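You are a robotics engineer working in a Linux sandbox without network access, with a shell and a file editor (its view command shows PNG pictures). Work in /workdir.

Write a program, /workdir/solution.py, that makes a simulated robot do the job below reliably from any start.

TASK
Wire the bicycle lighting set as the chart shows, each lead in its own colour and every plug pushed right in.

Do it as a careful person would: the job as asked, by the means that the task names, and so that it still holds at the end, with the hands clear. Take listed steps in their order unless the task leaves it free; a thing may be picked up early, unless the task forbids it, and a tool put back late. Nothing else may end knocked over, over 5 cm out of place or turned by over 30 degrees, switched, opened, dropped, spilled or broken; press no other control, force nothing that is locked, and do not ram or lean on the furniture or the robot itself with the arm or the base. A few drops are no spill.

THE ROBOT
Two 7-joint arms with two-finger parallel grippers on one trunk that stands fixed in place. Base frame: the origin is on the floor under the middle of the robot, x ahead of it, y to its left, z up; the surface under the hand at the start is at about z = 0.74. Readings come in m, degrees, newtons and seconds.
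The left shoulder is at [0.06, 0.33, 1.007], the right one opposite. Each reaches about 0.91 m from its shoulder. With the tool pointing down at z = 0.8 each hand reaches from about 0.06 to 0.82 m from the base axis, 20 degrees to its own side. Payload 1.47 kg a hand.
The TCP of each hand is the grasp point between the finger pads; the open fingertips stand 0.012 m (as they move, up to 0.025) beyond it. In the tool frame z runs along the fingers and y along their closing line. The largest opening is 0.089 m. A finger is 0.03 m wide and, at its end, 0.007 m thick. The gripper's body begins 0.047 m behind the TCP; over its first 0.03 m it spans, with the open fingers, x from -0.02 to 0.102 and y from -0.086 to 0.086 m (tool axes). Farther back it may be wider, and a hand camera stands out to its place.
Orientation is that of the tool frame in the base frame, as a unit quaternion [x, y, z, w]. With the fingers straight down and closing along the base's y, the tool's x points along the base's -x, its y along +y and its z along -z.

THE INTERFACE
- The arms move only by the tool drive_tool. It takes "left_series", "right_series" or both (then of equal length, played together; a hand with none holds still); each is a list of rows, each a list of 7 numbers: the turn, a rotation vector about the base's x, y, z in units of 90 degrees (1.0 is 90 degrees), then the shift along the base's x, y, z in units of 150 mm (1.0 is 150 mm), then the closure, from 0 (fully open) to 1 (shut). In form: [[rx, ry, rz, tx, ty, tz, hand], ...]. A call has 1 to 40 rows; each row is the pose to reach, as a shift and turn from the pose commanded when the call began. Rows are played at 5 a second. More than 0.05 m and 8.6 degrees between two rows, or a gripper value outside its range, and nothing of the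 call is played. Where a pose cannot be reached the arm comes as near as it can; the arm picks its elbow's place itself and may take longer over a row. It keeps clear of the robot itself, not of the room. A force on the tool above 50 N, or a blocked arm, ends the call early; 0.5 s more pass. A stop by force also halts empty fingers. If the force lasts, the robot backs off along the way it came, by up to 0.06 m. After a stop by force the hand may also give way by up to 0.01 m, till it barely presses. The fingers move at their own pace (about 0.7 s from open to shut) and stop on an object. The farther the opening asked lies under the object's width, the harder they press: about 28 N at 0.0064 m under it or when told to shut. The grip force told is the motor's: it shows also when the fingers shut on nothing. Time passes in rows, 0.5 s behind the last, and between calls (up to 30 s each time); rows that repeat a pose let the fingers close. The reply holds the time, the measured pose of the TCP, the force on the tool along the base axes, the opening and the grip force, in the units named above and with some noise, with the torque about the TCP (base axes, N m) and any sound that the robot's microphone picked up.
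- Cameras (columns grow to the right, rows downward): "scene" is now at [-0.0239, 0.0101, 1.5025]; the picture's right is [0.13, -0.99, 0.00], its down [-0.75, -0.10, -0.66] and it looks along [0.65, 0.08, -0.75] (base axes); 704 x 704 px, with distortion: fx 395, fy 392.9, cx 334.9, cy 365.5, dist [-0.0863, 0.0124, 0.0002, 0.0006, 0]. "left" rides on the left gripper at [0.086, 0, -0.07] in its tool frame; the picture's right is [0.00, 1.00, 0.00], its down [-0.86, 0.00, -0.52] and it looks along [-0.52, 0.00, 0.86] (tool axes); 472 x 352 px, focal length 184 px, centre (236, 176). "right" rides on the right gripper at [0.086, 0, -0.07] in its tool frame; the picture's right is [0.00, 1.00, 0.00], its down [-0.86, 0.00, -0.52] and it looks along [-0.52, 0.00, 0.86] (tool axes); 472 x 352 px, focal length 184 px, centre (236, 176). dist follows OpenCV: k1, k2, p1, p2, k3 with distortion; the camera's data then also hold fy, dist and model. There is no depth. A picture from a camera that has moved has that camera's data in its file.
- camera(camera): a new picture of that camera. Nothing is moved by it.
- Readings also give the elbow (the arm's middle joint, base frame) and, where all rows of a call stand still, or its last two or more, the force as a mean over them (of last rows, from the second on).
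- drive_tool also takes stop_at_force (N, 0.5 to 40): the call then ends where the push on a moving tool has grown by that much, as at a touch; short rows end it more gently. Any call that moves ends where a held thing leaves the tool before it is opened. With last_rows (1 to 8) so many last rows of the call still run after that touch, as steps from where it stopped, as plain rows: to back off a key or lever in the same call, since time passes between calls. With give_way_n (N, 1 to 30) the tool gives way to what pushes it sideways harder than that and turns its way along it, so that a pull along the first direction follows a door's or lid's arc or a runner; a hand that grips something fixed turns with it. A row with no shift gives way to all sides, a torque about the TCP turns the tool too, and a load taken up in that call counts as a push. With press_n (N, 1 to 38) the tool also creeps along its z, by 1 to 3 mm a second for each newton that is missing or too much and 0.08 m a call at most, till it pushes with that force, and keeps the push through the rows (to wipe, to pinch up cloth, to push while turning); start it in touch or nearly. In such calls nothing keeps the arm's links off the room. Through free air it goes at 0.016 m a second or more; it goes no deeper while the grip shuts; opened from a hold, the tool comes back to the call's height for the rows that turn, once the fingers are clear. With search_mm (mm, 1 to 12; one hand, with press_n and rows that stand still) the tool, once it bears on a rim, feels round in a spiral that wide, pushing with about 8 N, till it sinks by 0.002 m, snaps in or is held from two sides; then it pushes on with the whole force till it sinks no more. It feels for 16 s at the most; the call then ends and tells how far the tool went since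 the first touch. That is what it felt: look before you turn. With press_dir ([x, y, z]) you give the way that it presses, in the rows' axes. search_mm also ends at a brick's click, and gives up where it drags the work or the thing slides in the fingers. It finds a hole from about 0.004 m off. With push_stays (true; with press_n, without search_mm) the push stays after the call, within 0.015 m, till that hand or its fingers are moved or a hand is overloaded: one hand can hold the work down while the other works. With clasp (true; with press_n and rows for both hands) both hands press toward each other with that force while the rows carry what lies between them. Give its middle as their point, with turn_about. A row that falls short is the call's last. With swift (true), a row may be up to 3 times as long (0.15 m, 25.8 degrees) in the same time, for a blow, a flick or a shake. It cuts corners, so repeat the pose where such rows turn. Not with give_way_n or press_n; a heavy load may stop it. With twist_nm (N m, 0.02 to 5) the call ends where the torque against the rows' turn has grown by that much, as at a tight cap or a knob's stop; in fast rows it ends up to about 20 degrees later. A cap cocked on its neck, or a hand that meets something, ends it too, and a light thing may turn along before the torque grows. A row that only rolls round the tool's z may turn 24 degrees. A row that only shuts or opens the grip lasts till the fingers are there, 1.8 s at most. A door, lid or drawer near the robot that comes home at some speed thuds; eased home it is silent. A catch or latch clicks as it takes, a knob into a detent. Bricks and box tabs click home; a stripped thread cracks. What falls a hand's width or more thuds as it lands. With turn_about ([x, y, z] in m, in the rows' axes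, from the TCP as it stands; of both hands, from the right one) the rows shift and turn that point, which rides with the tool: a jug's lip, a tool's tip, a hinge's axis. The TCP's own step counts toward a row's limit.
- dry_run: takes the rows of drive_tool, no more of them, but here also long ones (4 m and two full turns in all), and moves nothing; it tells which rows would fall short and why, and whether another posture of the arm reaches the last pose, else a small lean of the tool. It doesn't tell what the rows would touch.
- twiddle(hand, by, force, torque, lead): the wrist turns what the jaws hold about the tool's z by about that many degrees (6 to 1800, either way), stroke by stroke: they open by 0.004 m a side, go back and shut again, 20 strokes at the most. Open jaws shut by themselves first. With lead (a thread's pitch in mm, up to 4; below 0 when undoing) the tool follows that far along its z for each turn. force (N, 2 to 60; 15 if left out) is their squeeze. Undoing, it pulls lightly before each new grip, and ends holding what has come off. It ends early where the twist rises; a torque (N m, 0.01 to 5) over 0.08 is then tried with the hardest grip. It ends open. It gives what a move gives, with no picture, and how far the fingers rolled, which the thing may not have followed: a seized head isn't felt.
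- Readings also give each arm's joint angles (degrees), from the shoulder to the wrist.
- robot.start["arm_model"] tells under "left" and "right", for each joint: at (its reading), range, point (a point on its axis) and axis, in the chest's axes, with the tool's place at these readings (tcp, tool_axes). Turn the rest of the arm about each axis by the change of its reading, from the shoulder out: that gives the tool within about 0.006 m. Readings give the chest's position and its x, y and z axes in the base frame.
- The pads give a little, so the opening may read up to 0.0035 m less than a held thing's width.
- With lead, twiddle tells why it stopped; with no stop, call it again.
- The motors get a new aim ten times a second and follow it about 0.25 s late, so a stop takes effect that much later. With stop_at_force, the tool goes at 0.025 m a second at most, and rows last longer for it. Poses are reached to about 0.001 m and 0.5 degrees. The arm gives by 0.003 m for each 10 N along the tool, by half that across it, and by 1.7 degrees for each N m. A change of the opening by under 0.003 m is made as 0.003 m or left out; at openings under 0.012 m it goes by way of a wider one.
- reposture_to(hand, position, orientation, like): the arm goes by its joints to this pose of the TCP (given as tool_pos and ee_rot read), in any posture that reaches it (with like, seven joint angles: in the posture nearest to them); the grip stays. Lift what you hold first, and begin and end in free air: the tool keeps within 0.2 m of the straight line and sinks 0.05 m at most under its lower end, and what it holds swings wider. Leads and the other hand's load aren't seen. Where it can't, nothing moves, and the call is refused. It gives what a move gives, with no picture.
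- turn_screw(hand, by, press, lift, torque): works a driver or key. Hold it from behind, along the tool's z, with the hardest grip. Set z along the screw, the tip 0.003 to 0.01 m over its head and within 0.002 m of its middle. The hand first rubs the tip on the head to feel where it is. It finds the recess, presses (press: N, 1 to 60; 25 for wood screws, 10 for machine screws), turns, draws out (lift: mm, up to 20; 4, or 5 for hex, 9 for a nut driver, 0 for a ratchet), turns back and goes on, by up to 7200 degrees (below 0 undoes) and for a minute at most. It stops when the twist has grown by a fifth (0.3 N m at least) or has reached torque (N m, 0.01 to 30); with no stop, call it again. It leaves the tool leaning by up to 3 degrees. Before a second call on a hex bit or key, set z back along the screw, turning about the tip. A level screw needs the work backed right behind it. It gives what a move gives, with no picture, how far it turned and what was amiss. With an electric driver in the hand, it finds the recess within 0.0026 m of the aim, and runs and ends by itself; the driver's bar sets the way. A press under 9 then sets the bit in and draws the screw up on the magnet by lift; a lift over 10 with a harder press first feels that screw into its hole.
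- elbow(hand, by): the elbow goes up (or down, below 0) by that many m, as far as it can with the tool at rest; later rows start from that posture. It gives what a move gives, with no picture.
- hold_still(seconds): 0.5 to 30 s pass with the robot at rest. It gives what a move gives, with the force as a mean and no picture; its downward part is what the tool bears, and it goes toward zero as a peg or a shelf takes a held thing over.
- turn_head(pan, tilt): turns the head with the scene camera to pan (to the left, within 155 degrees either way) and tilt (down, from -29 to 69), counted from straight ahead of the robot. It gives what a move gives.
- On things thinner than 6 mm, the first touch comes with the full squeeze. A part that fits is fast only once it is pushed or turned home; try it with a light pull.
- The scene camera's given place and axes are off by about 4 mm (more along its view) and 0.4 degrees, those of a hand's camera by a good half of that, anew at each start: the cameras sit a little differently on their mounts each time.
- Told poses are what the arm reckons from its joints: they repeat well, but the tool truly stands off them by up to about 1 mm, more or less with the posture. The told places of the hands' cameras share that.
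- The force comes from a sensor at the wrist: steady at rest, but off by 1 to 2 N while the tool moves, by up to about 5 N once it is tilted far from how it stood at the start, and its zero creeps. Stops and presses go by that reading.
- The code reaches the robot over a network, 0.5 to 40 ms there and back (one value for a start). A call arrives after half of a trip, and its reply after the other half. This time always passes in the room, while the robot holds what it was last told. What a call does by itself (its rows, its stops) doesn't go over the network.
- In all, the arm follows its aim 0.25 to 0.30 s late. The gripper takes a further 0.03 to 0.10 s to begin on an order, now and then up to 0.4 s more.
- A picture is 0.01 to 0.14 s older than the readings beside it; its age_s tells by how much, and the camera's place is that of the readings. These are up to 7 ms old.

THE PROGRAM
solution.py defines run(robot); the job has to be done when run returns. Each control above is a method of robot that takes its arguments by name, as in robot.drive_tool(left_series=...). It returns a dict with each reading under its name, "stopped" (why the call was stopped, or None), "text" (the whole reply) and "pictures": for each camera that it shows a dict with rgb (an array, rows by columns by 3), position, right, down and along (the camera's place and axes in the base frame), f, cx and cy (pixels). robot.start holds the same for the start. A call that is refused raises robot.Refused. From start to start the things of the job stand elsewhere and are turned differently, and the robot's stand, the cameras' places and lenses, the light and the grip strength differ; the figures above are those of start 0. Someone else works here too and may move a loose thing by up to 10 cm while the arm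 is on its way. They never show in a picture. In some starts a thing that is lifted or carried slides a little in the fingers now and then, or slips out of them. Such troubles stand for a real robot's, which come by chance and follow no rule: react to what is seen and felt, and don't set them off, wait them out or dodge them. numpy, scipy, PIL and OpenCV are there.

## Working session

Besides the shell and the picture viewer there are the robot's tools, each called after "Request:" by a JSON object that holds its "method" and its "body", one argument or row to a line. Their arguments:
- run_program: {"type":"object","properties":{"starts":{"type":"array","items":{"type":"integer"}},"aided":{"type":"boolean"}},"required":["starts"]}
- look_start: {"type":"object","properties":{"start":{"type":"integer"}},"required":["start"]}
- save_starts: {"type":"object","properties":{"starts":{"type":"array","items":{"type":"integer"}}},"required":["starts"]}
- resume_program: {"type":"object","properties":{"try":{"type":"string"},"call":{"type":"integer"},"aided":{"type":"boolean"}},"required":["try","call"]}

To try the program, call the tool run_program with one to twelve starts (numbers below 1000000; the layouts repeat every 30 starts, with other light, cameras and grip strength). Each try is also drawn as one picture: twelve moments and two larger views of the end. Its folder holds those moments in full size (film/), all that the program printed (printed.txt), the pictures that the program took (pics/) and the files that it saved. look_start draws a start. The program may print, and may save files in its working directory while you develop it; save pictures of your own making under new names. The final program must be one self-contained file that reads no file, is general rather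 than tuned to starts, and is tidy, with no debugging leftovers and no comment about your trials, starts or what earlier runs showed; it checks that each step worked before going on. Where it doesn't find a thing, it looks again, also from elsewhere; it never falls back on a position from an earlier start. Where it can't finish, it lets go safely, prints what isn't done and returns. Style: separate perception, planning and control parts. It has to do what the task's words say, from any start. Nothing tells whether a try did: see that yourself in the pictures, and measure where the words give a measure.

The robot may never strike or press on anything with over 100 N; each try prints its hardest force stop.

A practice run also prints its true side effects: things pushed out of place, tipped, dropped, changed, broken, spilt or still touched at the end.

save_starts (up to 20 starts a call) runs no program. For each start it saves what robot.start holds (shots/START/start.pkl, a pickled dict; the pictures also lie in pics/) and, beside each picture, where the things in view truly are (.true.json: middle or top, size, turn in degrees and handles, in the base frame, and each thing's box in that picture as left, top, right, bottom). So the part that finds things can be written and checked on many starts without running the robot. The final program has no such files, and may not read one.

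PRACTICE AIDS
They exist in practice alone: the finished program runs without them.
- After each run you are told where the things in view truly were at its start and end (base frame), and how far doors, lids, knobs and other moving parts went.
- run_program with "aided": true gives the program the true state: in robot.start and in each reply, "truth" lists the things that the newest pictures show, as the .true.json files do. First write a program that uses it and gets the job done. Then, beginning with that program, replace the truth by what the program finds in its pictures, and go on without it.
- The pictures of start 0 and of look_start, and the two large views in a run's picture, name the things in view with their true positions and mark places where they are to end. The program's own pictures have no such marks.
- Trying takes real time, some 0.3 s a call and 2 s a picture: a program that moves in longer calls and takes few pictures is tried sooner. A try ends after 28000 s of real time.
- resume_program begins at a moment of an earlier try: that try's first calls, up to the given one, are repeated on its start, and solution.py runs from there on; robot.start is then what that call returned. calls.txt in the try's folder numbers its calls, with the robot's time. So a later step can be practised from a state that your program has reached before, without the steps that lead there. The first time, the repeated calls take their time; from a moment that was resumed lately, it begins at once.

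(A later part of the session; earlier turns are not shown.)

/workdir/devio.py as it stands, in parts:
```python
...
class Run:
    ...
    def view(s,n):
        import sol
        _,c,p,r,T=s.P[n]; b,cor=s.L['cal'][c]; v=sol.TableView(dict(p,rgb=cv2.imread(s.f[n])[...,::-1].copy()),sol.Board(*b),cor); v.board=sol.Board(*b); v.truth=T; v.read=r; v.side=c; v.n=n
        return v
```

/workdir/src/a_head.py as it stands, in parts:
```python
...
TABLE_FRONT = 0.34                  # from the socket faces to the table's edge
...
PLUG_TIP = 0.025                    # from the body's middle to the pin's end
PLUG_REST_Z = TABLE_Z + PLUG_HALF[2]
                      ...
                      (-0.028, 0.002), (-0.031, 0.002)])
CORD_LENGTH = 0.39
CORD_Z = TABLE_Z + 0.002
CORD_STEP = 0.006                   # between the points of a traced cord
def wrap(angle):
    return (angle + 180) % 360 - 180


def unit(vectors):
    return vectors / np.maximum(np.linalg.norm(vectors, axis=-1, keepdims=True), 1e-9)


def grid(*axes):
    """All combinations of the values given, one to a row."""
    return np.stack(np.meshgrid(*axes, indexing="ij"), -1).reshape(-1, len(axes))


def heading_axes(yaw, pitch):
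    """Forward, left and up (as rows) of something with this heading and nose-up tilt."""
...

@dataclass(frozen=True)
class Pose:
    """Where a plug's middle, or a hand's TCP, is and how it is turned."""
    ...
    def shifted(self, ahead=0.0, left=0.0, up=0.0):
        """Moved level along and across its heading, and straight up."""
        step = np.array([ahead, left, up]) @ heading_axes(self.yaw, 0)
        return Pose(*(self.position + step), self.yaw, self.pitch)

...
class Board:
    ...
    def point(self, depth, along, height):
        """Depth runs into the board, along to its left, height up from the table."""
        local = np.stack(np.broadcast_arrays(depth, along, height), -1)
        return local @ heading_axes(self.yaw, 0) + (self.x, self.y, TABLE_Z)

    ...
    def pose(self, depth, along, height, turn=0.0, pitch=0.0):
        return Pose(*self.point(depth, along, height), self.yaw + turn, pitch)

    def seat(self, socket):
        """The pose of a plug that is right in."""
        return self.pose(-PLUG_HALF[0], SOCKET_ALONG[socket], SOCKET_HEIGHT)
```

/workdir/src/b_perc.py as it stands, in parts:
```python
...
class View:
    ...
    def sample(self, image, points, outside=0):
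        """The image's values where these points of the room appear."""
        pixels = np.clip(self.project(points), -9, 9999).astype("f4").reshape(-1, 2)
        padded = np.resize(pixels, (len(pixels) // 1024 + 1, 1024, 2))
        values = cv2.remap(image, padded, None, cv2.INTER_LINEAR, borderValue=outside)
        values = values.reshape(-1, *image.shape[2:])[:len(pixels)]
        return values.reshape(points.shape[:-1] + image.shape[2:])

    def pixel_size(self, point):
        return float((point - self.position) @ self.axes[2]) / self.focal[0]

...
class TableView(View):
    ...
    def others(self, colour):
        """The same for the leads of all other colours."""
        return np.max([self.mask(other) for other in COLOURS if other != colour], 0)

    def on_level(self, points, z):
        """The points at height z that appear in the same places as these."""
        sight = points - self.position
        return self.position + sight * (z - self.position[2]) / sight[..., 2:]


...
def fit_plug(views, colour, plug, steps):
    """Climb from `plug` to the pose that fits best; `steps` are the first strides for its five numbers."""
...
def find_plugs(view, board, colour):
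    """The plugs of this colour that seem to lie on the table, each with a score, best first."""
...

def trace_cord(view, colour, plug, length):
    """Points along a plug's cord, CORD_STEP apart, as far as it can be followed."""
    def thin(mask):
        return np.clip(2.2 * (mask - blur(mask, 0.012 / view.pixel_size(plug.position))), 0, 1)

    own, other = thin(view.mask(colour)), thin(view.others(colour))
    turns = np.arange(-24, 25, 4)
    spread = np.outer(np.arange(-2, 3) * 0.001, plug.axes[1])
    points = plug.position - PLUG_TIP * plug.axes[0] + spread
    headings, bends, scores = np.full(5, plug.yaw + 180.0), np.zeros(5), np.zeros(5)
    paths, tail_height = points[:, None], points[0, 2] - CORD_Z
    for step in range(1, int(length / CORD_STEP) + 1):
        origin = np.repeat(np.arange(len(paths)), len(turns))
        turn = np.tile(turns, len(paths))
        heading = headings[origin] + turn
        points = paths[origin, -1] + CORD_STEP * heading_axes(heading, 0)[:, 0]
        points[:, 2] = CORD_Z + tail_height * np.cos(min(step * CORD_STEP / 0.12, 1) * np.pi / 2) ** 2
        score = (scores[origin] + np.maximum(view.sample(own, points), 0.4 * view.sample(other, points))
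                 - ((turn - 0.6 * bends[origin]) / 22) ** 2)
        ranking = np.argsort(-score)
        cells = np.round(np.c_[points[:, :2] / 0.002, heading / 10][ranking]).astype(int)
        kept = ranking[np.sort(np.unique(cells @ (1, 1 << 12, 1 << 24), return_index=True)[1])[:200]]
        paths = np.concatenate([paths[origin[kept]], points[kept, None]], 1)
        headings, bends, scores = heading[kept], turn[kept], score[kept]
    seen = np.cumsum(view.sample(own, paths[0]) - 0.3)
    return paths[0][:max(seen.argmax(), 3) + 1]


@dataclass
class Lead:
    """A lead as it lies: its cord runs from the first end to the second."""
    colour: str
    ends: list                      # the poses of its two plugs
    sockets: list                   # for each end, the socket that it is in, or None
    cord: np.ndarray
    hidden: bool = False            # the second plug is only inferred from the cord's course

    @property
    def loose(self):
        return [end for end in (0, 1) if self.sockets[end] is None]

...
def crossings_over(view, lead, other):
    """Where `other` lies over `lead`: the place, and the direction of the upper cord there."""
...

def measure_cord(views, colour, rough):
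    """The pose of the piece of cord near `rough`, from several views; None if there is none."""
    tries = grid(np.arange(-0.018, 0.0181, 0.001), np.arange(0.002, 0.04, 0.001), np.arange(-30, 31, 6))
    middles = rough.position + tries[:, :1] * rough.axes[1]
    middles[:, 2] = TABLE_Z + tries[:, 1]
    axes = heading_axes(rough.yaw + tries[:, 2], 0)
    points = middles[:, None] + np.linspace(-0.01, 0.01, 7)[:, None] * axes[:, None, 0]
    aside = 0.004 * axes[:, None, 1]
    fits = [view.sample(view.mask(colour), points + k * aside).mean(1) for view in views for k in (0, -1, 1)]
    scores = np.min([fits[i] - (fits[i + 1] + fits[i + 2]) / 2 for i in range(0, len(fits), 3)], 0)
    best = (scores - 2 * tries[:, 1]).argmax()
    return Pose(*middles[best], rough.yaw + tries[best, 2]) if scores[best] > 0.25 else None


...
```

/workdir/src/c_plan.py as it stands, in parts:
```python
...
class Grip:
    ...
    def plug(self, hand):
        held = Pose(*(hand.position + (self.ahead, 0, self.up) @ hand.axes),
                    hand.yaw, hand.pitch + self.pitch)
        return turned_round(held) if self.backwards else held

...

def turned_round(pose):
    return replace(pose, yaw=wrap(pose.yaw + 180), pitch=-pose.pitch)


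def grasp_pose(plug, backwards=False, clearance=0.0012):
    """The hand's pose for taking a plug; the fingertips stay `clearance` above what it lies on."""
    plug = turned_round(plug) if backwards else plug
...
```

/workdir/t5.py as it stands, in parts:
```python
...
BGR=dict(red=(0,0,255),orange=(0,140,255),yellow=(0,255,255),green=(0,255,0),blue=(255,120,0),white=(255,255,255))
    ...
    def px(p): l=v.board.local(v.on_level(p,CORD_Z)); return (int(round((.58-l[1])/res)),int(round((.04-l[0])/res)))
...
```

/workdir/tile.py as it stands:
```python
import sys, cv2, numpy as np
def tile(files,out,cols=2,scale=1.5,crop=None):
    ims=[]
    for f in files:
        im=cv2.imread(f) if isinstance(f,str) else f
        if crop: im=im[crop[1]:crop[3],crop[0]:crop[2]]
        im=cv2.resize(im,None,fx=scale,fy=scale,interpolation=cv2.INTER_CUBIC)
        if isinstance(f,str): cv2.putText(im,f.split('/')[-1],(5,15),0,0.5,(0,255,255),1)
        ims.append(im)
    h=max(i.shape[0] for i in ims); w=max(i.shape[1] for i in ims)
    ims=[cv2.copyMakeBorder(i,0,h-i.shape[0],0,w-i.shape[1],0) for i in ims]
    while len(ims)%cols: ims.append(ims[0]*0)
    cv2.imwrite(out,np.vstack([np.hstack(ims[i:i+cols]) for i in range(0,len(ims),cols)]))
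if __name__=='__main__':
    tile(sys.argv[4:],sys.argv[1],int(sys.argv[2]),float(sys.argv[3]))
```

```bash
cd /workdir; cat src/e_job.py; cat dev.py devio.py build.sh t5.py; ls runs shots | head -80
```

```text
class Job:
    """The whole task, step by step."""

    # Poses for measuring the sockets: along, depth, height, turn outward, pitch.
    SURVEY_POSES = ((0.26, -0.12, 0.10, 10, 30), (0.20, -0.09, 0.085, -10, 12),
                    (0.10, -0.09, 0.085, 50, 12), (0.05, -0.05, 0.085, 0, 12))
    MOST_MOVES = 60

    def __init__(self, robot):
        self.robot = robot
        self.arms = {side: Arm(robot, side) for side in SIDES}
        self.board = self.head_correction = self.planner = self.scene = None
        self.wiring = {}                # colour: its two sockets
        self.seated = set()
        self.setbacks = dict.fromkeys(COLOURS, 0)

    # ---- learning the set ----

    def head_picture(self):
        for arm in self.arms.values():
            arm.park()
        return self.robot.camera(camera="scene")["pictures"]["scene"]

    def read_set(self):
        for pan, tilt in ((0, 48), (0, 36), (15, 44), (-15, 44)):
            self.robot.turn_head(pan=pan, tilt=tilt)
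            view = View(self.head_picture())
            rough = find_board(view)
            chart = rough and read_chart(view, rough)
            if chart:
                break
        else:
            raise Setback("the board and its chart couldn't be made out")
        labels = self.measure_sockets(rough)
        self.board = Board(*np.mean([(a.board.x, a.board.y, a.board.yaw) for a in self.arms.values()], 0))
        self.head_correction = np.r_[view.axes @ (self.board.x - rough.x, self.board.y - rough.y, 0), 0, 0, 0]
        self.planner = Planner({side: arm.kinematics for side, arm in self.arms.items()}, self.board)
        for number, (socket, (colour, device)) in enumerate(zip(SWITCH_SOCKETS, chart), 1):
            self.wiring[colour] = (socket, DEVICE_SOCKETS[labels.index(DEVICES[device])])
            print(f"chart: {number} - {colour} - {device}")

    def measure_sockets(self, rough):
        """Each arm measures its half of the board; returns the devices' labels from left to right."""
        for nearer in (0, 0.015, -0.02):
            inks = []
            for arm, sockets in zip(self.arms.values(), (DEVICE_SOCKETS[:3], DEVICE_SOCKETS[3:])):
                sign, arm.board, pictures = SIDES[arm.side], rough, []
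                for along, depth, height, turn, pitch in self.SURVEY_POSES:
                    pose = rough.pose(depth + nearer, sign * (along - nearer), height, sign * turn, pitch)
                    pose = backed_off(rough, pose, margin=0.025)
                    if not pictures or not arm.can_follow(pose):
                        arm.approach(pose)
                    else:
                        arm.go(pose)
                    pictures.append(arm.picture())
                arm.park()
                measured = calibrate(pictures, rough)
                if measured is None:
                    break
                arm.board, arm.correction = measured
                inks += [label_ink(View(pictures[0], arm.correction), arm.board, s) for s in sockets]
            else:
                labels = read_words(inks, list(DEVICES.values()))
                if labels:
                    return labels
        raise Setback("the sockets and their labels couldn't be made out")

    # ---- choosing what to do ----

    def open_sockets(self, colour):
        return [socket for socket in self.wiring[colour] if socket not in self.seated]

    def tether(self, colour):
        return next((socket for socket in self.wiring[colour] if socket in self.seated), None)

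    def loose_plugs(self):
        """The plugs on the table, by colour, as the head sees them."""
        self.scene = TableView(self.head_picture(), self.board, self.head_correction)
        loose = {}
        for colour in self.wiring:
            wanted = len(self.open_sockets(colour))
            found = find_plugs(self.scene, self.board, colour)[:wanted] if wanted else []
            plugs = [plug for score, plug in found if score > 0.3]
            if plugs:
                loose[colour] = plugs
        return loose

    def next_plug(self, loose):
        order = lead_order(self.board, self.wiring, loose)
        colour = min(order, key=lambda c: (self.setbacks[c] // 3, self.tether(c) is None))
        pairs = pair_up(self.board, loose[colour], self.open_sockets(colour))
        return colour, *pairs[self.setbacks[colour] // 2 % len(pairs)]

    # ---- one plug ----

    def sight(self, arm, colour, expected):
        """The plug of this colour that the hand's camera shows nearest to where it is expected."""
        view = arm.look()
        found = [plug for score, plug in find_plugs(view, arm.board, colour)
                 if score > 0.45 and plug.distance(expected) < 0.14]
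        if not found:
            raise Setback(f"the {colour} plug isn't where it was seen")
        return view, min(found, key=expected.distance)

    def move_plug(self, colour, plug, socket):
        refused = set()
        for _ in range(5):
            moves = [move for move in self.planner.moves(plug, socket, self.scene, self.tether(colour))
                     if (move.carrier, move.rest is None) not in refused]
            if not moves:
                break
            move = moves[0]
            arm = self.arms[move.carrier.side]
            for other in self.arms.values():
                if other is not arm:
                    other.park()
            arm.set_opening(PICK_OPENING)
            arm.approach(lookouts(arm.board, grasp_pose(plug, move.backwards))[0], move.carrier.wrist)
            expected = plug
            view, plug = self.sight(arm, colour, expected)
            if plug.distance(expected) > 0.025 or abs(wrap(plug.yaw - expected.yaw)) > 25:
                continue
            hand = grasp_pose(plug, move.backwards)
            goal = grasp_pose(move.rest or arm.board.seat(socket).shifted(ahead=0.01), move.backwards)
            if not arm.can_follow(*lookouts(arm.board, hand)[1:], hand, *carry_path(arm.board, hand, goal)):
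                refused.add((move.carrier, move.rest is None))
                continue
            self.pick(arm, colour, plug, view, move.backwards)
            try:
                if move.rest:
                    self.put_down(arm, move.rest)
                else:
                    self.plug_in(arm, colour, socket)
            except Setback:
                if arm.grip and arm.opening > 0.008 and not move.rest:
                    held = arm.grip.plug(arm.pose)
                    self.put_down(arm, self.planner.resting_place(
                        move.carrier, held, socket, self.scene, self.tether(colour))[0])
                raise
            return
        raise Setback(f"no arm can take the {colour} plug as it lies")

    def pick(self, arm, colour, rough, top_view, backwards):
        views = [top_view]
        for pose in lookouts(arm.board, grasp_pose(rough, backwards))[1:]:
            arm.go(pose)
            views.append(arm.look())
        plug = measure_plug(views, colour, rough)
        if min(plug_score(view, colour, plug) for view in views) < 0.3:
            raise Setback(f"the {colour} plug has moved")
        landing, *slides = way_in(arm.board, plug, cords_beside(views, plug), backwards)
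        arm.go(landing.shifted(up=0.05), landing.shifted(up=0.02))
        arm.go(landing, *slides, stride=0.005, guard=6)
        view = arm.look()
        plug = fit_plug([view], colour, plug, (0.002, 0.002, 0, 3, 0))
        offset = arm.pose.axes @ (plug.position - arm.pose.position)
        if plug_score(view, colour, plug) < 0.3 or abs(offset[1]) > 0.005:
            raise Setback(f"the {colour} plug isn't between the fingers")
        arm.set_opening(0)
        arm.grip = Grip.between(arm.pose, plug)
        if not 0.0095 < arm.opening < 0.015:
            raise Setback(f"the fingers didn't shut on the {colour} plug alone")

    def carry(self, arm, goal):
        arm.go(*carry_path(arm.board, arm.pose, goal), guard=5)
        if arm.opening < 0.008:
            raise Setback("the plug slipped out of the fingers")

    def put_down(self, arm, rest):
        hand = arm.grip.hand(rest)
        self.carry(arm, hand.shifted(up=0.012))
        arm.follow(hand.shifted(up=0.001), stride=0.003, guard=4)
        self.release(arm)

    def release(self, arm):
        arm.set_opening(RELEASE_OPENING)
        arm.grip = None
        arm.follow(arm.pose.shifted(up=0.02), arm.pose.shifted(up=0.06), stride=0.02)

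    def plug_in(self, arm, colour, socket):
        seat = arm.board.seat(socket)
        inward, pin = seat.axes[0], PLUG_TIP - PLUG_HALF[0]
        arm.look()
        self.carry(arm, arm.grip.hand(seat.shifted(ahead=-pin - 0.012)))
        arm.look()
        for options in ({}, {"search_mm": 6}):
            ready = arm.grip.hand(seat.shifted(ahead=-pin - 0.004, up=0.0005))
            arm.follow(ready)
            arm.settle(ready)
            if self.push_home(arm, seat, **options):
                break
            arm.follow(arm.pose.shifted(ahead=-0.012))
        else:
            raise Setback(f"the {colour} plug didn't go in")
        self.release(arm)
        gap = seating_gap(arm.look(), colour, seat)
        if gap is None:
            raise Setback(f"the {colour} plug didn't stay in")
        self.seated.add(socket)
        print(f"{colour} plug is in")

    def push_home(self, arm, seat, **options):
        """Push until the plug snaps in, then take the load off; returns whether it did."""
        inward = seat.axes[0]
        idle = arm.push_along(inward)
        for force, seconds in ((10, 1.6), (32, 3), (38, 3)):
            arm.press(inward, force, seconds, **options)
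            options = {}
            if arm.heard_snap:
                break
        snapped = arm.heard_snap
        for _ in range(5):
            load = arm.push_along(inward) - idle
            if load < 2.5:
                break
            arm.drive([np.r_[0, 0, 0, -inward * load * 0.0003 / 0.15]] * 3)
        return snapped

    # ---- the whole ----

    def inspect(self):
        """Look at every plug that should be in; those that aren't count as open again."""
        for arm in self.arms.values():
            sockets = [s for s in sorted(self.seated) if SOCKET_ALONG[s] * SIDES[arm.side] > 0]
            for socket in sockets:
                colour = next(c for c, ends in self.wiring.items() if socket in ends)
                seat = arm.board.seat(socket)
                pose = grasp_pose(seat).shifted(ahead=-0.01, up=0.06)
                if arm.parked or not arm.can_follow(pose):
                    arm.approach(pose)
                else:
                    arm.go(pose)
                gap = seating_gap(arm.look(), colour, seat)
                if gap is None:
                    self.seated.discard(socket)
            arm.park()

    def let_go(self):
        for arm in self.arms.values():
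            if arm.closure == 1:
                if arm.opening > 0.003:
                    arm.follow(replace(arm.pose, z=min(arm.pose.z, TABLE_Z + 0.035)), stride=0.005, guard=4)
                self.release(arm)

    def work(self):
        self.read_set()
        for _ in range(self.MOST_MOVES):
            if len(self.seated) == len(SOCKET_ALONG):
                self.inspect()
                if len(self.seated) == len(SOCKET_ALONG):
                    return
            loose = self.loose_plugs()
            if not loose:
                return
            colour, plug, socket = self.next_plug(loose)
            try:
                self.move_plug(colour, plug, socket)
            except (Setback, self.robot.Refused) as setback:
                print(f"trying again: {setback}")
                self.setbacks[colour] += 1
                self.let_go()


def run(robot):
    job = Job(robot)
    try:
        job.work()
    except (Setback, robot.Refused) as setback:
        print(f"stopped: {setback}")
        job.let_go()
    undone = [colour for colour in job.wiring if job.open_sockets(colour)]
    print("all leads are in" if job.wiring and not undone else f"not done: {', '.join(undone) or 'all leads'}")
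"""Dev wrapper: logs calls and perception results of sol.py to dbg.txt / log.pkl"""
import sys,pickle,time,traceback,builtins,importlib.util,shutil,os
import numpy as np
def fmt(x):
    n=type(x).__name__
    if n=='Pose': return f'({x.x*1000:.1f},{x.y*1000:.1f},{x.z*1000:.1f} y{x.yaw:.1f} p{x.pitch:.1f})'
    if n=='Grip': return f'Grip({x.ahead*1000:.1f},{x.up*1000:.1f},p{x.pitch:.1f}{" back" if x.backwards else ""})'
    if n=='Move': return f'Move({x.carrier.side}{x.carrier.wrist}{" back" if x.backwards else ""} {fmt(x.rest) if x.rest else "direct"})'
    if n=='Board': return f'Board({x.x*1000:.1f},{x.y*1000:.1f},{x.yaw:.2f})'
    if n=='Arm': return x.side
    if n in('View','TableView'): return f'V{getattr(x,"idx","")}'
    if isinstance(x,(float,np.floating)): return f'{x:.4g}'
    if isinstance(x,np.ndarray): return np.array2string(x,precision=4,suppress_small=True,max_line_width=300) if x.size<10 else f'arr{x.shape}'
    if isinstance(x,dict): return 'pic' if 'rgb' in x else '{'+', '.join(f'{k}:{fmt(v)}' for k,v in x.items())+'}'
    if isinstance(x,(list,tuple)): return '['+', '.join(fmt(v) for v in x[:6])+']'
    if n in('Job','Planner'): return ''
    return str(x)
class Proxy:
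    def __init__(s,robot,out): s.r=robot; s.out=out; s.start=robot.start; s.Refused=robot.Refused; s.n=0; s.pics=[]; s.last=robot.start; s.truth=None
    def __getattr__(s,name):
        f=getattr(s.r,name)
        def call(**kw):
            s.n+=1
            try: r=f(**kw)
            except s.Refused as e: s.out(f'  #{s.n} {name} REFUSED {e}'); raise
            if name=='camera':
                c=kw['camera']; p=r['pictures'][c]; p['idx']=s.n; s.truth=r.get('truth') or []
                s.pics.append((s.n,c,{k:v for k,v in p.items() if k!='rgb'},{k:v for k,v in s.last.items() if k not in('pictures','text','truth','arm_model')},s.truth))
                s.out(f'  #{s.n} cam {c}')
            elif name=='dry_run': s.out(f'  #{s.n} dry',[(k,str(v)[:200]) for k,v in r.items() if 'short' in k])
            else:
                s.last=r; side=kw.get('hand') or ('left' if 'left_series' in kw else 'right')
                opts={k:(np.round(v).tolist() if k=='like' else v) for k,v in kw.items() if k in('stop_at_force','press_n','search_mm','like')}
                s.out(f'  #{s.n} t{r["t"]:.0f} {name[:5]} {side[0]} {opts or ""} p',(np.array(r[side+'_tool_pos'])*1000).round(1).tolist(),'F',r[side+'_wrist_force'],'w',round(r[side+'_grip_width']*1000,1),'J',np.round(r[side+'_joint angles']).astype(int)[[0,1,2,6]].tolist(),r.get('heard') or '',r['stopped'] or '')
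            return r
        return call
def run(robot,hook=None):
    shutil.copy('/workdir/sol.py','sol_used.py')
    spec=importlib.util.spec_from_file_location('sol','sol_used.py'); sol=importlib.util.module_from_spec(spec); sys.modules['sol']=sol; spec.loader.exec_module(sol)
    f=open('dbg.txt','w'); out=lambda *a:print(*a,file=f,flush=True)
    P=Proxy(robot,out); recs=[]
    def pr(*a):
        out('>>>',*a)
        if not str(a[0]).startswith('chart') and 'plug is in' not in str(a[0]): print(f'#{P.n}',*a)
    sol.print=pr
    def trace(owner,name,before=False,extra=None):
        if not hasattr(owner,name): return
        fn=getattr(owner,name)
        def w(*a,**k):
            if before: out(f'{name}',fmt(list(a)))
            r=fn(*a,**k)
            if not before: out(f'{name}',fmt(list(a)),'->',fmt(r),extra(a,r) if extra else '')
            return r
        setattr(owner,name,w)
    def tr(colour,p):
        T=[t for t in P.truth or [] if t['name']==colour+' plug']
        if not T or p is None: return ''
        t=min(T,key=lambda t:np.linalg.norm(t['centre']-p.position)); return f'TRUTH err {((p.position-t["centre"])@p.axes.T*1000).round(1)} yaw {t["yaw"]+90} tilt {t["tilt"]} z {t["centre"][2]}'
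    vi=sol.View.__init__
    def vinit(s,p,*a): vi(s,p,*a); s.idx=p.get('idx')
    sol.View.__init__=vinit
    for n in('calibrate','lead_order','seating_gap','way_in','held_shift','find_cord'): trace(sol,n)
    trace(sol,'measure_plug',extra=lambda a,r:tr(a[1],r))
    trace(sol,'cords_beside',extra=lambda a,r:''.join('.' if h==0 else str(min(9,int(h*500))) for h in r[::2]))
    trace(sol.Planner,'moves')
    for n in('move_plug','pick','plug_in','put_down','inspect','let_go','reseat','pull_cord'): trace(sol.Job,n,True)
    for n in('loose_plugs','sight','push_home'): trace(sol.Job,n)
    job=[]; ji=sol.Job.__init__
    def jinit(s,r): ji(s,r); job.append(s)
    sol.Job.__init__=jinit
    c=sol.Job.carry
    def carry(s,arm,goal,*a,**k): out('carry',fmt(arm.grip),fmt(goal)); recs.append((P.n,arm.side,tuple(vars(arm.grip).values()))); return c(s,arm,goal,*a,**k)
    sol.Job.carry=carry
    if hook: hook(sol,P,out)
    t=time.time()
    try: sol.run(P)
    except Exception: out(traceback.format_exc()); traceback.print_exc()
    J=job[0]; cal={k:(tuple(vars(a.board).values()) if a.board else None,a.correction) for k,a in J.arms.items()}
    cal['scene']=(tuple(vars(J.board).values()) if J.board else None,J.head_correction)
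    pickle.dump(dict(pics=P.pics,cal=cal,grips=recs),open('log.pkl','wb')); print('calls',P.n,'real',round(time.time()-t),'sim',P.last['t'])
import glob,pickle,re,cv2,numpy as np
def files(r):
    r=r if 'start' in r else r.replace('_','_start')
    allp=[f for f in sorted(glob.glob(f'runs/{r}/pics/*.png'),key=lambda f:int(f.split('/')[-1].split('_')[0])) if not f.split('/')[-1].startswith('000_')]
    ns=[int(m) for m in re.findall(r'#(\d+) cam ',open(f'runs/{r}/dbg.txt').read())]
    return dict(zip(ns,allp))
class Run:
    def __init__(s,r):
        s.f=files(r); s.dir='runs/'+(r if 'start' in r else r.replace('_','_start')); s.L=pickle.load(open(s.dir+'/log.pkl','rb')); s.P={p[0]:p for p in s.L['pics']}
    def view(s,n):
        import sol
        _,c,p,r,T=s.P[n]; b,cor=s.L['cal'][c]; v=sol.TableView(dict(p,rgb=cv2.imread(s.f[n])[...,::-1].copy()),sol.Board(*b),cor); v.board=sol.Board(*b); v.truth=T; v.read=r; v.side=c; v.n=n
        return v
cd /workdir; cat src/*.py > sol.py
import sys,re,time
from devio import *
from sol import *
from tile import tile
BGR=dict(red=(0,0,255),orange=(0,140,255),yellow=(0,255,255),green=(0,255,0),blue=(255,120,0),white=(255,255,255))
WIR=dict(red=(3,0),white=(4,2),green=(5,1),blue=(6,10),yellow=(7,9),orange=(8,11))
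def seated_at(R,n):
    txt=open(R.dir+'/dbg.txt').read(); txt=txt[:txt.index(f'#{n} cam')]; S=set(); cur=None
    for l in txt.split('\n'):
        m=re.match(r'plug_in \[, \w+, \w+, (\d+)',l)
        if m: cur=int(m.group(1))
        if 'plug is in' in l: S.add(cur)
    return S
def draw(v,leads,res=.0019):
    a,d=np.meshgrid(np.arange(.58,-.58,-res),np.arange(.04,-.44,-res)); im=cv2.convertScaleAbs(v.sample(v.rgb,v.board.point(d,a,0.002))[...,::-1].copy(),alpha=110/v.table_colour.mean())
    def px(p): l=v.board.local(v.on_level(p,CORD_Z)); return (int(round((.58-l[1])/res)),int(round((.04-l[0])/res)))
    for L in leads.values():
        for p in L.cord[::2]: cv2.circle(im,px(p),1,(0,0,0),-1)
        for e in L.loose: cv2.circle(im,px(L.ends[e].position+.03*L.ends[e].axes[0]),3,(255,0,255) if L.hidden and e else BGR[L.colour],-1)
        for O in leads.values():
            if O is not L and L.loose:
                for p,t in crossings_over(v,L,O): cv2.circle(im,px(p),7,BGR[O.colour],1)
    return im,px
if __name__=='__main__':
    ims=[]
    for x in sys.argv[1:]:
        r,ns=x.split(':'); R=Run(r)
        for n in map(int,ns.split(',')):
            v=R.view(n); S=seated_at(R,n); t=time.time()
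            leads={c:find_lead(v,v.board,c,[s for s in WIR[c] if s in S]) for c in COLOURS}; leads={c:l for c,l in leads.items() if l}
            print(r,n,[len(l.cord) for l in leads.values()],round(time.time()-t,1)); ims.append(draw(v,leads)[0])
    tile(ims,'v/a.png',3,1)
runs:
003_start0
004_start0
005_start0
006_start0
006_start12
006_start22
007_start0
008_start0
008_start12
008_start22
008_start3

shots:
0
1
10
11
12
13
14
15
16
17
18
19
2
20
21
22
23
24
25
26
27
28
29
3
4
5
6
7
8
9
```

```bash
cd /workdir; cat scenes.py tile.py show.py; ls shots/0 shots/0/pics v; cat devlib.py | head -50
```

```text
import sys,cv2,re,numpy as np
from devio import *
from tile import tile
import sol
ims=[]
for x in sys.argv[1:]:
    r,_,rng=x.partition(':'); R=Run(r); lo,hi=[int(v) for v in (rng or '0-9999').split('-')]; txt=open(R.dir+'/dbg.txt').read(); last=None
    for n,f in R.f.items():
        if 'scene' in f and lo<=n<=hi and n>12:
            v=R.view(n); a,d=np.meshgrid(np.arange(.58,-.58,-.0025),np.arange(.07,-.42,-.0025)); im=v.sample(v.rgb,v.board.point(d,a,0.004))[...,::-1].copy()
            if last is not None and (np.abs(cv2.GaussianBlur(im.astype('f4')-last,(0,0),1)).max(2)>30).sum()<15: continue
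            last=im.astype('f4'); im=cv2.convertScaleAbs(im,alpha=120/v.table_colour.mean())
            m=re.search(r'move_plug \[, (\w+).*?(\d+)\]',txt[txt.index(f'#{n} cam'):])
            cv2.putText(im,f'{r}:{n} '+(' '.join(m.groups()) if m else ''),(3,190),0,0.45,(0,255,255),1); ims.append(im)
tile(ims,'v/a.png',4,1); print(len(ims))
import sys, cv2, numpy as np
def tile(files,out,cols=2,scale=1.5,crop=None):
    ims=[]
    for f in files:
        im=cv2.imread(f) if isinstance(f,str) else f
        if crop: im=im[crop[1]:crop[3],crop[0]:crop[2]]
        im=cv2.resize(im,None,fx=scale,fy=scale,interpolation=cv2.INTER_CUBIC)
        if isinstance(f,str): cv2.putText(im,f.split('/')[-1],(5,15),0,0.5,(0,255,255),1)
        ims.append(im)
    h=max(i.shape[0] for i in ims); w=max(i.shape[1] for i in ims)
    ims=[cv2.copyMakeBorder(i,0,h-i.shape[0],0,w-i.shape[1],0) for i in ims]
    while len(ims)%cols: ims.append(ims[0]*0)
    cv2.imwrite(out,np.vstack([np.hstack(ims[i:i+cols]) for i in range(0,len(ims),cols)]))
if __name__=='__main__':
    tile(sys.argv[4:],sys.argv[1],int(sys.argv[2]),float(sys.argv[3]))
import sys,cv2
from tile import tile
from devio import files
a=sys.argv[1:]; o={'-c':'4','-s':'1','-x':''}
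for k in o:
    if k in a: i=a.index(k); o[k]=a[i+1]; del a[i:i+2]
ims=[]
for x in a:
    r,cs=x.split(':'); F=files(r)
    for c in cs.split(','):
        lo,hi=(c.split('-')*2)[:2]
        for n,f in F.items():
            if int(lo)<=n<=int(hi) and ('-' not in c or 'scene' not in f):
                im=cv2.imread(f)
                if 'scene' in f: im=cv2.resize(im[270:550,120:580],(472,352),interpolation=cv2.INTER_CUBIC)
                if o['-x']: x0,y0,x1,y1=[int(v) for v in o['-x'].split(',')]; im=im[y0:y1,x0:x1]
                im=cv2.resize(im,None,fx=float(o['-s']),fy=float(o['-s']),interpolation=cv2.INTER_CUBIC)
                cv2.putText(im,f'{r}:{n}',(3,13),0,0.45,(0,255,255),1); ims.append(im)
tile(ims,'v/a.png',int(o['-c']),1); print(len(ims))
shots/0:
pics
start.pkl

shots/0/pics:
000_left.json
000_left.png
000_left.true.json
000_right.json
000_right.png
000_right.true.json
000_scene.json
000_scene.png
000_scene.true.json

v:
a.png
b.png
m0.png
m1.png
m2.png
m3.png
m4.png
z.png
import numpy as np, pickle, os, time
from scipy.spatial.transform import Rotation as Rot
DOWN=Rot.from_quat([0,1,0,0])
def ori(yaw=0,pitch=0,roll=0): return Rot.from_euler('z',yaw,degrees=True)*Rot.from_euler('y',-pitch,degrees=True)*Rot.from_euler('x',roll,degrees=True)*DOWN
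class D:
    def __init__(s,robot):
        s.robot=robot; s.r=robot.start; s.log=[]; s.g={k:1-s.r[k+'_grip_width']/0.089 for k in('left','right')}
    def pos(s,side): return np.array(s.r[side+'_tool_pos'])
    def rot(s,side): return Rot.from_quat(s.r[side+'_ee_rot'])
    def show(s,side,tag=''):
        r=s.r
        extra={k:v for k,v in r.items() if not k.startswith(('left','right','chest','head')) and k not in('text','truth','pictures','t','stopped')}
        print(tag,'t',r['t'],side,r[side+'_tool_pos'],'F',r[side+'_wrist_force'],'T',r[side+'_ft_torque'],'w',r[side+'_grip_width'],r[side+'_grip_force'],r['stopped'],extra,flush=True)
    def move(s,side,p,R=None,w=None,step=0.03,hold=2,tag='',**kw):
        p0=s.pos(side); R0=s.rot(side)
        if R is None: R=R0
        if w is not None: s.g[side]=float(np.clip(1-w/0.089,0,1))
        d=np.array(p)-p0; a=(R*R0.inv()).as_rotvec()
        n=int(max(1,np.ceil(np.linalg.norm(d)/step),np.ceil(np.degrees(np.linalg.norm(a))/7)))
        rows=[list(a*k/n/(np.pi/2))+list(d*k/n/0.15)+[s.g[side]] for k in range(1,n+1)]
        rows+=[rows[-1]]*hold
        s.r=s.robot.drive_tool(**{side+'_series':rows[:40]},**kw); s.show(side,tag); return s.r
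    def rel(s,side,d,w=None,n=1,hold=0,tag='',**kw):
        if w is not None: s.g[side]=float(np.clip(1-w/0.089,0,1))
        rows=[[0,0,0]+list(np.array(d)*k/n/0.15)+[s.g[side]] for k in range(1,n+1)]
        rows+=[rows[-1]]*hold
        s.r=s.robot.drive_tool(**{side+'_series':rows},**kw); s.show(side,tag); return s.r
    def cam(s,c,name=None):
        r=s.robot.camera(camera=c); s.log.append((c,r['pictures'][c],{k:v for k,v in s.r.items() if k not in('pictures',)},r.get('truth')))
        if name and r.get('truth'): print('  truth',[(t['centre'],t['yaw'],t['tilt']) for t in r['truth'] if t['name']==name+' plug'])
        return r['pictures'][c]
    def save(s): pickle.dump(s.log,open('log.pkl','wb'))
```

View /workdir/v/a.png

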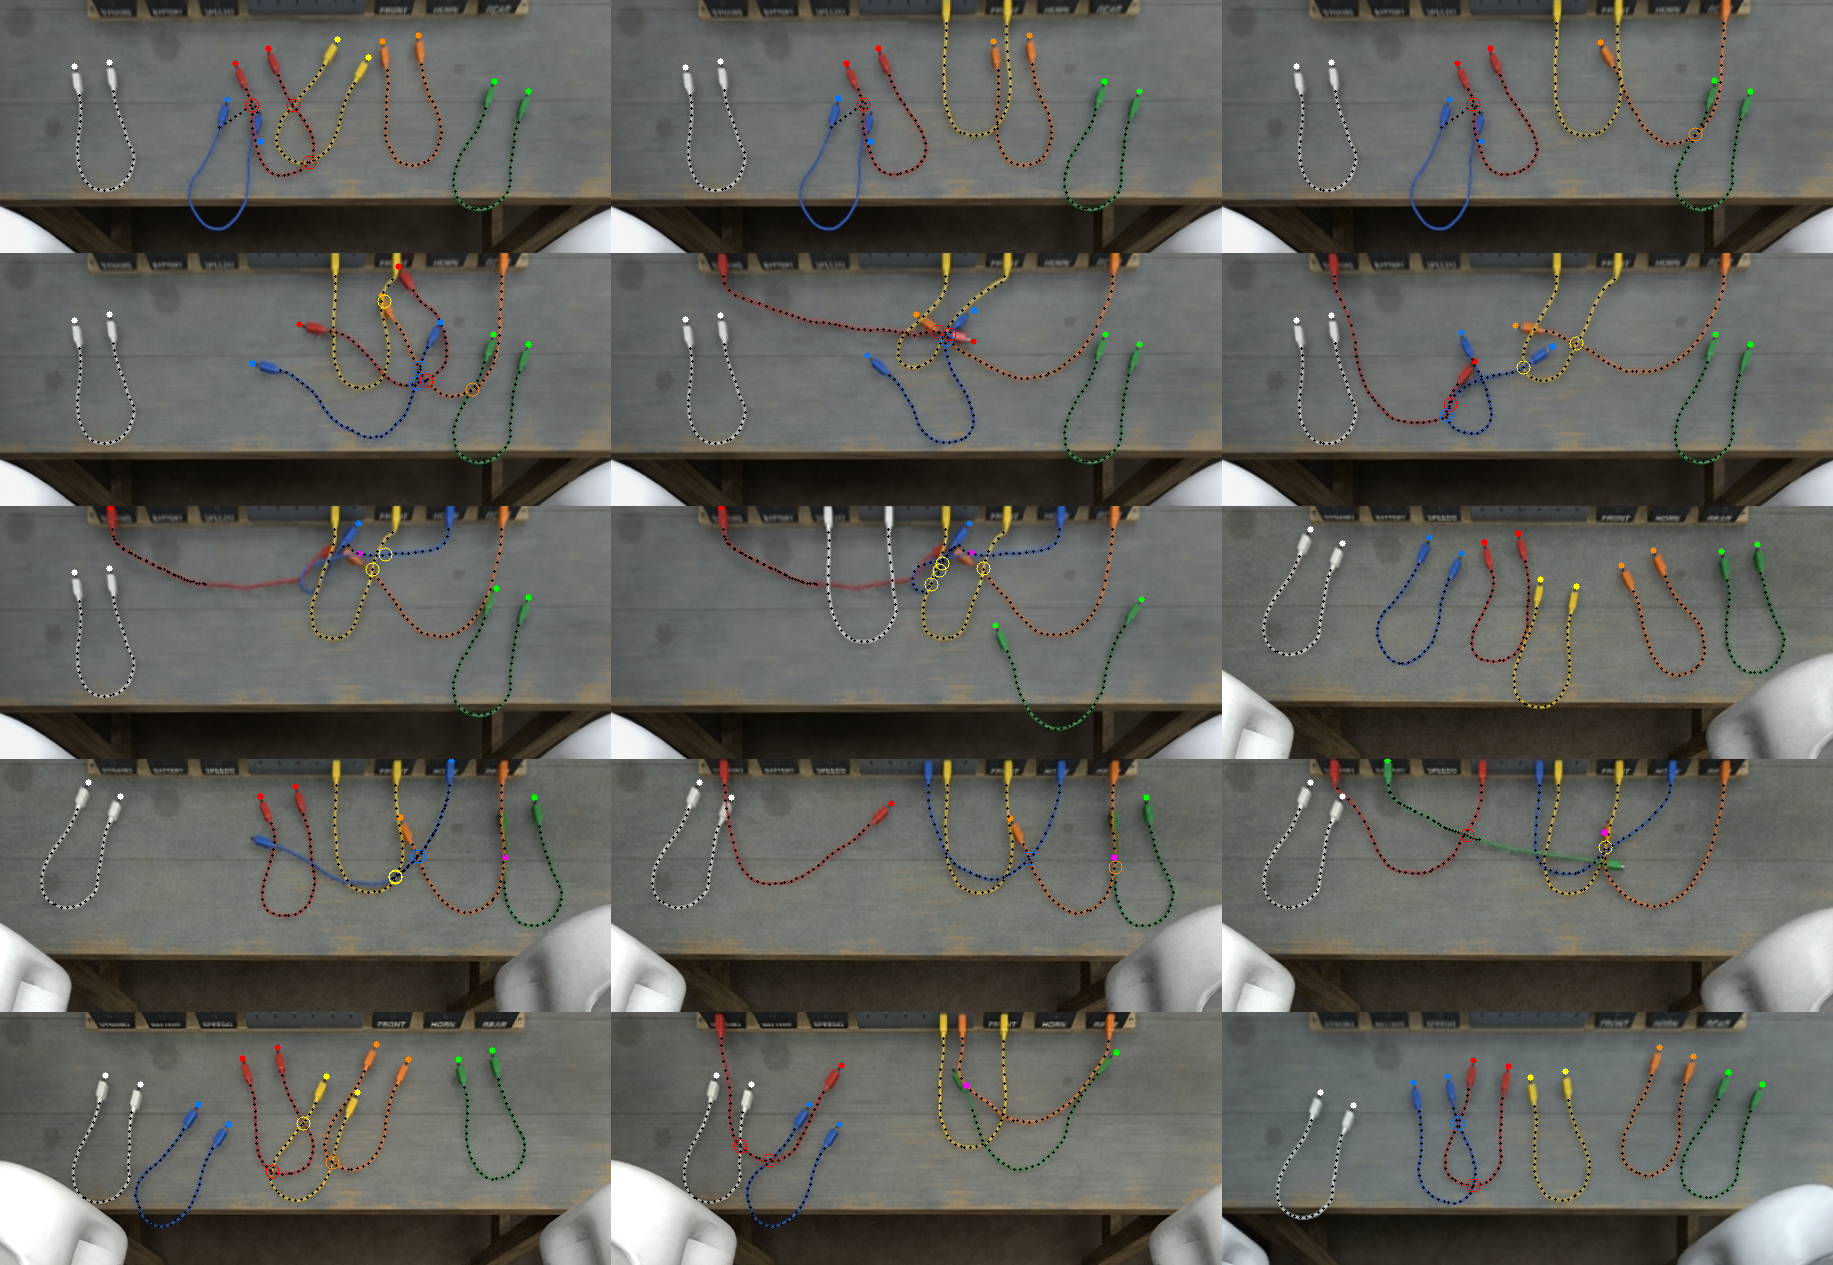

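```bash
cd /workdir; python - <<'EOF'
import re
s=open('src/b_perc.py').read()
i=s.index('def trace_cord'); j=s.index('def measure_cord')
new='''def trace_cord(view, colour, plug, length):
    """Points along a plug's cord, CORD_STEP apart, as far as it can be followed."""
    width = 2 * int(0.012 / view.pixel_size(plug.position)) + 1
    own, other = (np.clip(2 * cv2.morphologyEx(mask, cv2.MORPH_TOPHAT, np.ones((width, width))), 0, 1)
                  for mask in (view.mask(colour), view.others(colour)))
    turns = np.arange(-24, 25, 4)
    spread = np.outer(np.arange(-2, 3) * 0.001, plug.axes[1])
    paths = (plug.position - PLUG_TIP * plug.axes[0] + spread)[:, None]
    headings, bends, scores = np.full(5, plug.yaw + 180.0), np.zeros(5), np.zeros(5)
    seen, tail_height = np.zeros((5, 1)), paths[0, 0, 2] - CORD_Z
    for step in range(1, int(length / CORD_STEP) + 1):
        heading = headings[:, None] + turns
        points = paths[:, -1:] + CORD_STEP * heading_axes(heading, 0)[..., 0, :]
        points[..., 2] = CORD_Z + tail_height * np.cos(min(step * CORD_STEP / 0.12, 1) * np.pi / 2) ** 2
        gaps = np.linalg.norm(points[:, :, None, :2] - paths[:, None, :-6, :2], axis=3)
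        evidence = view.sample(own, points) * (gaps.min(2, initial=1) > 0.005)
        score = (scores[:, None] + np.maximum(evidence, 0.4 * view.sample(other, points))
                 - ((turns - 0.6 * bends[:, None]) / 22) ** 2)
        ranking = np.argsort(-score.ravel())
        cells = np.round(np.dstack([points[..., :2] / 0.002, heading / 10])).astype(int) @ (1, 1 << 12, 1 << 24)
        firsts = np.sort(np.unique(cells.ravel()[ranking], return_index=True)[1])
        kept = np.unravel_index(ranking[firsts[:120]], score.shape)
        paths = np.concatenate([paths[kept[0]], points[kept][:, None]], 1)
        seen = np.c_[seen[kept[0]], evidence[kept]]
        headings, bends, scores = heading[kept], turns[kept[1]], score[kept]
    return paths[0][:max(np.cumsum(seen[0] - 0.25).argmax(), 3) + 1]


def plug_ahead(cord):
    """The plug that the last points of a traced lead would be."""
    way = unit(cord[-1] - cord[-4])
    return Pose(*(cord[-1] - 0.012 * way)[:2], PLUG_REST_Z, np.degrees(np.arctan2(way[1], way[0])))


def facing(view, colour, plug):
    """A plug, turned round if its cord leaves at the other end."""
    ways = [plug, fit_plug([view], colour, turned_round(plug), (0.002, 0.002, 0, 5, 0))]
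    cords = [trace_cord(view, colour, way, 0.1) for way in ways]
    ahead, behind = (view.sample(view.mask(colour), cord[2:]).sum() for cord in cords[::-1])
    return ways[int(ahead > 2 * behind)]


@dataclass
class Lead:
    """A lead as it lies: its cord runs from the first end to the second."""
    colour: str
    ends: list                      # the poses of its two plugs
    sockets: list                   # for each end, the socket that it is in, or None
    hidden: list                    # for each end, whether it is only inferred from the cord
    cord: np.ndarray

    @property
    def loose(self):
        return [end for end in (0, 1) if self.sockets[end] is None]

    @cached_property
    def points(self):
        """Along the whole lead, from pin to pin."""
        first, second = (end.position + np.outer(np.arange(0.024, -0.02, -CORD_STEP), end.axes[0])
                         for end in self.ends)
        return np.vstack([first, self.cord, second[::-1]])


def bare_end(view, board, colour):
    """Where a cord of this colour ends, when none of its plugs shows; None if no cord does."""
    tries = grid(np.arange(-TABLE_FRONT, -0.03, 0.004), np.arange(-0.58, 0.58, 0.004), [0.002])
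    points = board.point(*tries.T)
    points = points[np.argsort(-view.sample(view.mask(colour), points))[:3000:10]]
    axes = heading_axes(np.arange(0, 180, 10), 0)
    lines = points[:, None, None] + np.linspace(-0.015, 0.015, 7)[:, None] * axes[:, None, 0]
    left, middle, right = (view.sample(view.mask(colour), lines + aside * axes[:, None, 1]).mean(2)
                           for aside in (0.008, 0, -0.008))
    ridge = middle - np.maximum(left, right)
    best, turn = np.unravel_index(ridge.argmax(), ridge.shape)
    if ridge.max() < 0.25:
        return None
    start = Pose(*points[best], 10 * turn).shifted(ahead=PLUG_TIP)
    return plug_ahead(trace_cord(view, colour, start, CORD_LENGTH))


def find_lead(view, board, colour, seated):
    """The lead of this colour, which is plugged into the sockets `seated`; None if it isn't seen."""
    ends = [board.seat(socket) for socket in seated]
    if len(ends) < 2:
        plugs = [plug for score, plug in find_plugs(view, board, colour) if score > 0.38]
        ends += [facing(view, colour, plug) for plug in plugs[:2 - len(ends)]]
    sockets, hidden = (list(seated) + [None, None])[:2], [len(ends) < 1, len(ends) < 2]
    ends = ends or [bare_end(view, board, colour)]
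    if ends[0] is None:
        return None
    if len(ends) == 1:
        cord = trace_cord(view, colour, ends[0], CORD_LENGTH + 0.06)
        return Lead(colour, [ends[0], plug_ahead(cord)], sockets, hidden, cord[:max(len(cord) - 6, 2)])
    first, second = (trace_cord(view, colour, end, 0.65 * CORD_LENGTH) for end in ends)
    lengths = (np.arange(len(first))[:, None] + np.arange(len(second))) * CORD_STEP
    gaps = np.linalg.norm(first[:, None] - second, axis=2)
    i, j = np.unravel_index((gaps + 0.2 * abs(lengths + gaps - CORD_LENGTH)).argmin(), gaps.shape)
    bridge = np.linspace(first[i], second[j], int(gaps[i, j] / CORD_STEP) + 2)[:-1]
    return Lead(colour, ends, sockets, hidden, np.vstack([first[:i], bridge, second[j::-1]]))


def crossings(view, lead, other):
    """Where two leads cross: the place, and how surely `other` is the upper one (-1 to 1)."""
    mine, theirs = (view.on_level(each.points, CORD_Z) for each in (lead, other))
    a, b = np.diff(mine[:, :2], axis=0)[:, None], np.diff(theirs[:, :2], axis=0)
    between = theirs[:-1, :2] - mine[:-1, None, :2]

    def cross(u, v):
        return u[..., 0] * v[..., 1] - u[..., 1] * v[..., 0]

    area = cross(a, b) + 1e-15
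    s, t = cross(between, b) / area, cross(between, a) / area
    looks = np.array([np.median(view.sample(view.balanced, each.cord), 0) - 1 for each in (lead, other)])

    def showing(which, place, way):
        """The least share of a lead's colour along its way through a place."""
        spots = grid(np.arange(-0.006, 0.0061, 0.001), np.arange(-0.002, 0.0021, 0.001))
        colours = view.sample(view.balanced, place + spots @ np.array([(*way, 0), (-way[1], way[0], 0)]))
        return ((colours - 1) @ np.linalg.pinv(looks))[:, which].reshape(13, 5).max(1).min()

    found = []
    for i, j in zip(*np.nonzero((s >= 0) & (s < 1) & (t >= 0) & (t < 1))):
        place = mine[i] + s[i, j] * (mine[i + 1] - mine[i])
        upper = showing(1, place, unit(b[j])) - showing(0, place, unit(a[i, 0]))
        found.append((place, float(np.clip(3 * upper, -1, 1))))
    return found


'''
s=s[:i]+new+s[j:]
open('src/b_perc.py','w').write(s)
h=open('src/a_head.py').read().replace('CORD_LENGTH = 0.39','CORD_LENGTH = 0.435')
h=h.replace('''@dataclass(frozen=True)
class Board:''','''def turned_round(pose):
    return replace(pose, yaw=wrap(pose.yaw + 180), pitch=-pose.pitch)


@dataclass(frozen=True)
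class Board:''')
open('src/a_head.py','w').write(h)
c=open('src/c_plan.py').read().replace('''def turned_round(pose):
    return replace(pose, yaw=wrap(pose.yaw + 180), pitch=-pose.pitch)


''','')
open('src/c_plan.py','w').write(c)
t=open('t5.py').read()
t=t.replace("(255,0,255) if L.hidden and e else","(255,0,255) if L.hidden[e] else").replace("for p,t in crossings_over(v,L,O): cv2.circle(im,px(p),7,BGR[O.colour],1)","for p,u in crossings(v,L,O):\n                    if abs(u)>=.3 and u>0 or u<=-.3 and not O.loose: cv2.circle(im,px(p),7,BGR[O.colour if u>0 else L.colour],1)\n                    elif abs(u)<.3: cv2.circle(im,px(p),7,(255,0,255),1)")
open('t5.py','w').write(t)
EOF
sh build.sh; python t5.py 008_12:33,91,121,170,327 008_3:33,170,337 2>&1 | tail; for r in 008_start0 008_start12 008_start22 008_start3; do echo $r; grep -o '#[0-9]* cam scene' runs/$r/dbg.txt | tr -d '#a-z' | tr '\n' ' '; echo; done
```

```text
008_12 33 [73, 74, 74, 74, 74, 73] 5.0
008_12 91 [73, 73, 72, 74, 75, 73] 3.3
Traceback (most recent call last):
  File "/workdir/t5.py", line 31, in <module>
    v=R.view(n); S=seated_at(R,n); t=time.time()
  File "/workdir/devio.py", line 12, in view
    _,c,p,r,T=s.P[n]; b,cor=s.L['cal'][c]; v=sol.TableView(dict(p,rgb=cv2.imread(s.f[n])[...,::-1].copy()),sol.Board(*b),cor); v.board=sol.Board(*b); v.truth=T; v.read=r; v.side=c; v.n=n
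              ~~~^^^
KeyError: 121
008_start0
4   33   62   92   121   149   164   179   183   211   250   278   306   321   336   351   371   383   390   403   431   459   487   491   506   521   536   551   566   583   590   597   625   653   681   685   689   704   719   734   749   766   783   790   818   846   874   889   893   897   912   927   942   949   966   983   1011   1039   1067   1082   1097   
008_start12
4   33   62   91   119   133   148   162   203   232   247   267   282   297   327   328   329   358   387   406   426   455   483   484   485   486   487   488   489   490   491   492   493   494   495   496   497   498   499   500   501   502   503   504   505   506   507   508   509   510   511   512   513   514   515   516   517   518   519   520   521   
008_start22
4   33   62   91   120   148   177   206   235   264   268   272   287   308   337   366   381   385   389   404   419   423   427   442   457   461   465   480   495   499   503   518   533   537   541   556   571   575   579   594   609   613   617   632   647   651   655   670   685   689   693   708   723   727   731   746   761   765   769   784   799   
008_start3
4   33   62   92   98   104   134   140   170   199   228   257   272   287   288   308   337   379   409   
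```

```bash
cd /workdir; python t5.py 008_12:33,91,119,203,327,455 008_3:33,170,199,337,409 008_22:33,148,264 008_0:33,211,431,653 2>&1 | tail -20
```

```text
008_12 33 [73, 74, 74, 74, 74, 73] 3.2
008_12 91 [73, 73, 72, 74, 75, 73] 2.7
008_12 119 [73, 73, 72, 74, 75, 73] 2.7
008_12 203 [74, 73, 71, 74, 73, 73] 2.4
008_12 327 [74, 77, 72, 74, 38, 73] 2.6
008_12 455 [74, 77, 71, 74, 80, 72] 2.0
008_3 33 [73, 73, 73, 73, 73, 73] 2.6
008_3 170 [73, 73, 72, 73, 74, 73] 2.4
008_3 199 [73, 73, 72, 73, 71, 73] 2.0
008_3 337 [70, 72, 71, 74, 71, 73] 1.8
008_3 409 [70, 72, 72, 71, 71, 73] 1.6
008_22 33 [72, 73, 73, 73, 72, 73] 2.8
008_22 148 [72, 71, 71, 73, 73, 72] 2.9
008_22 264 [59, 71, 71, 73, 65, 73] 1.6
008_0 33 [73, 73, 73, 73, 73, 73] 3.0
008_0 211 [74, 69, 72, 72, 73, 73] 2.6
008_0 431 [73, 71, 72, 75, 73, 73] 2.3
008_0 653 [73, 71, 72, 75, 73, 73] 2.5
```

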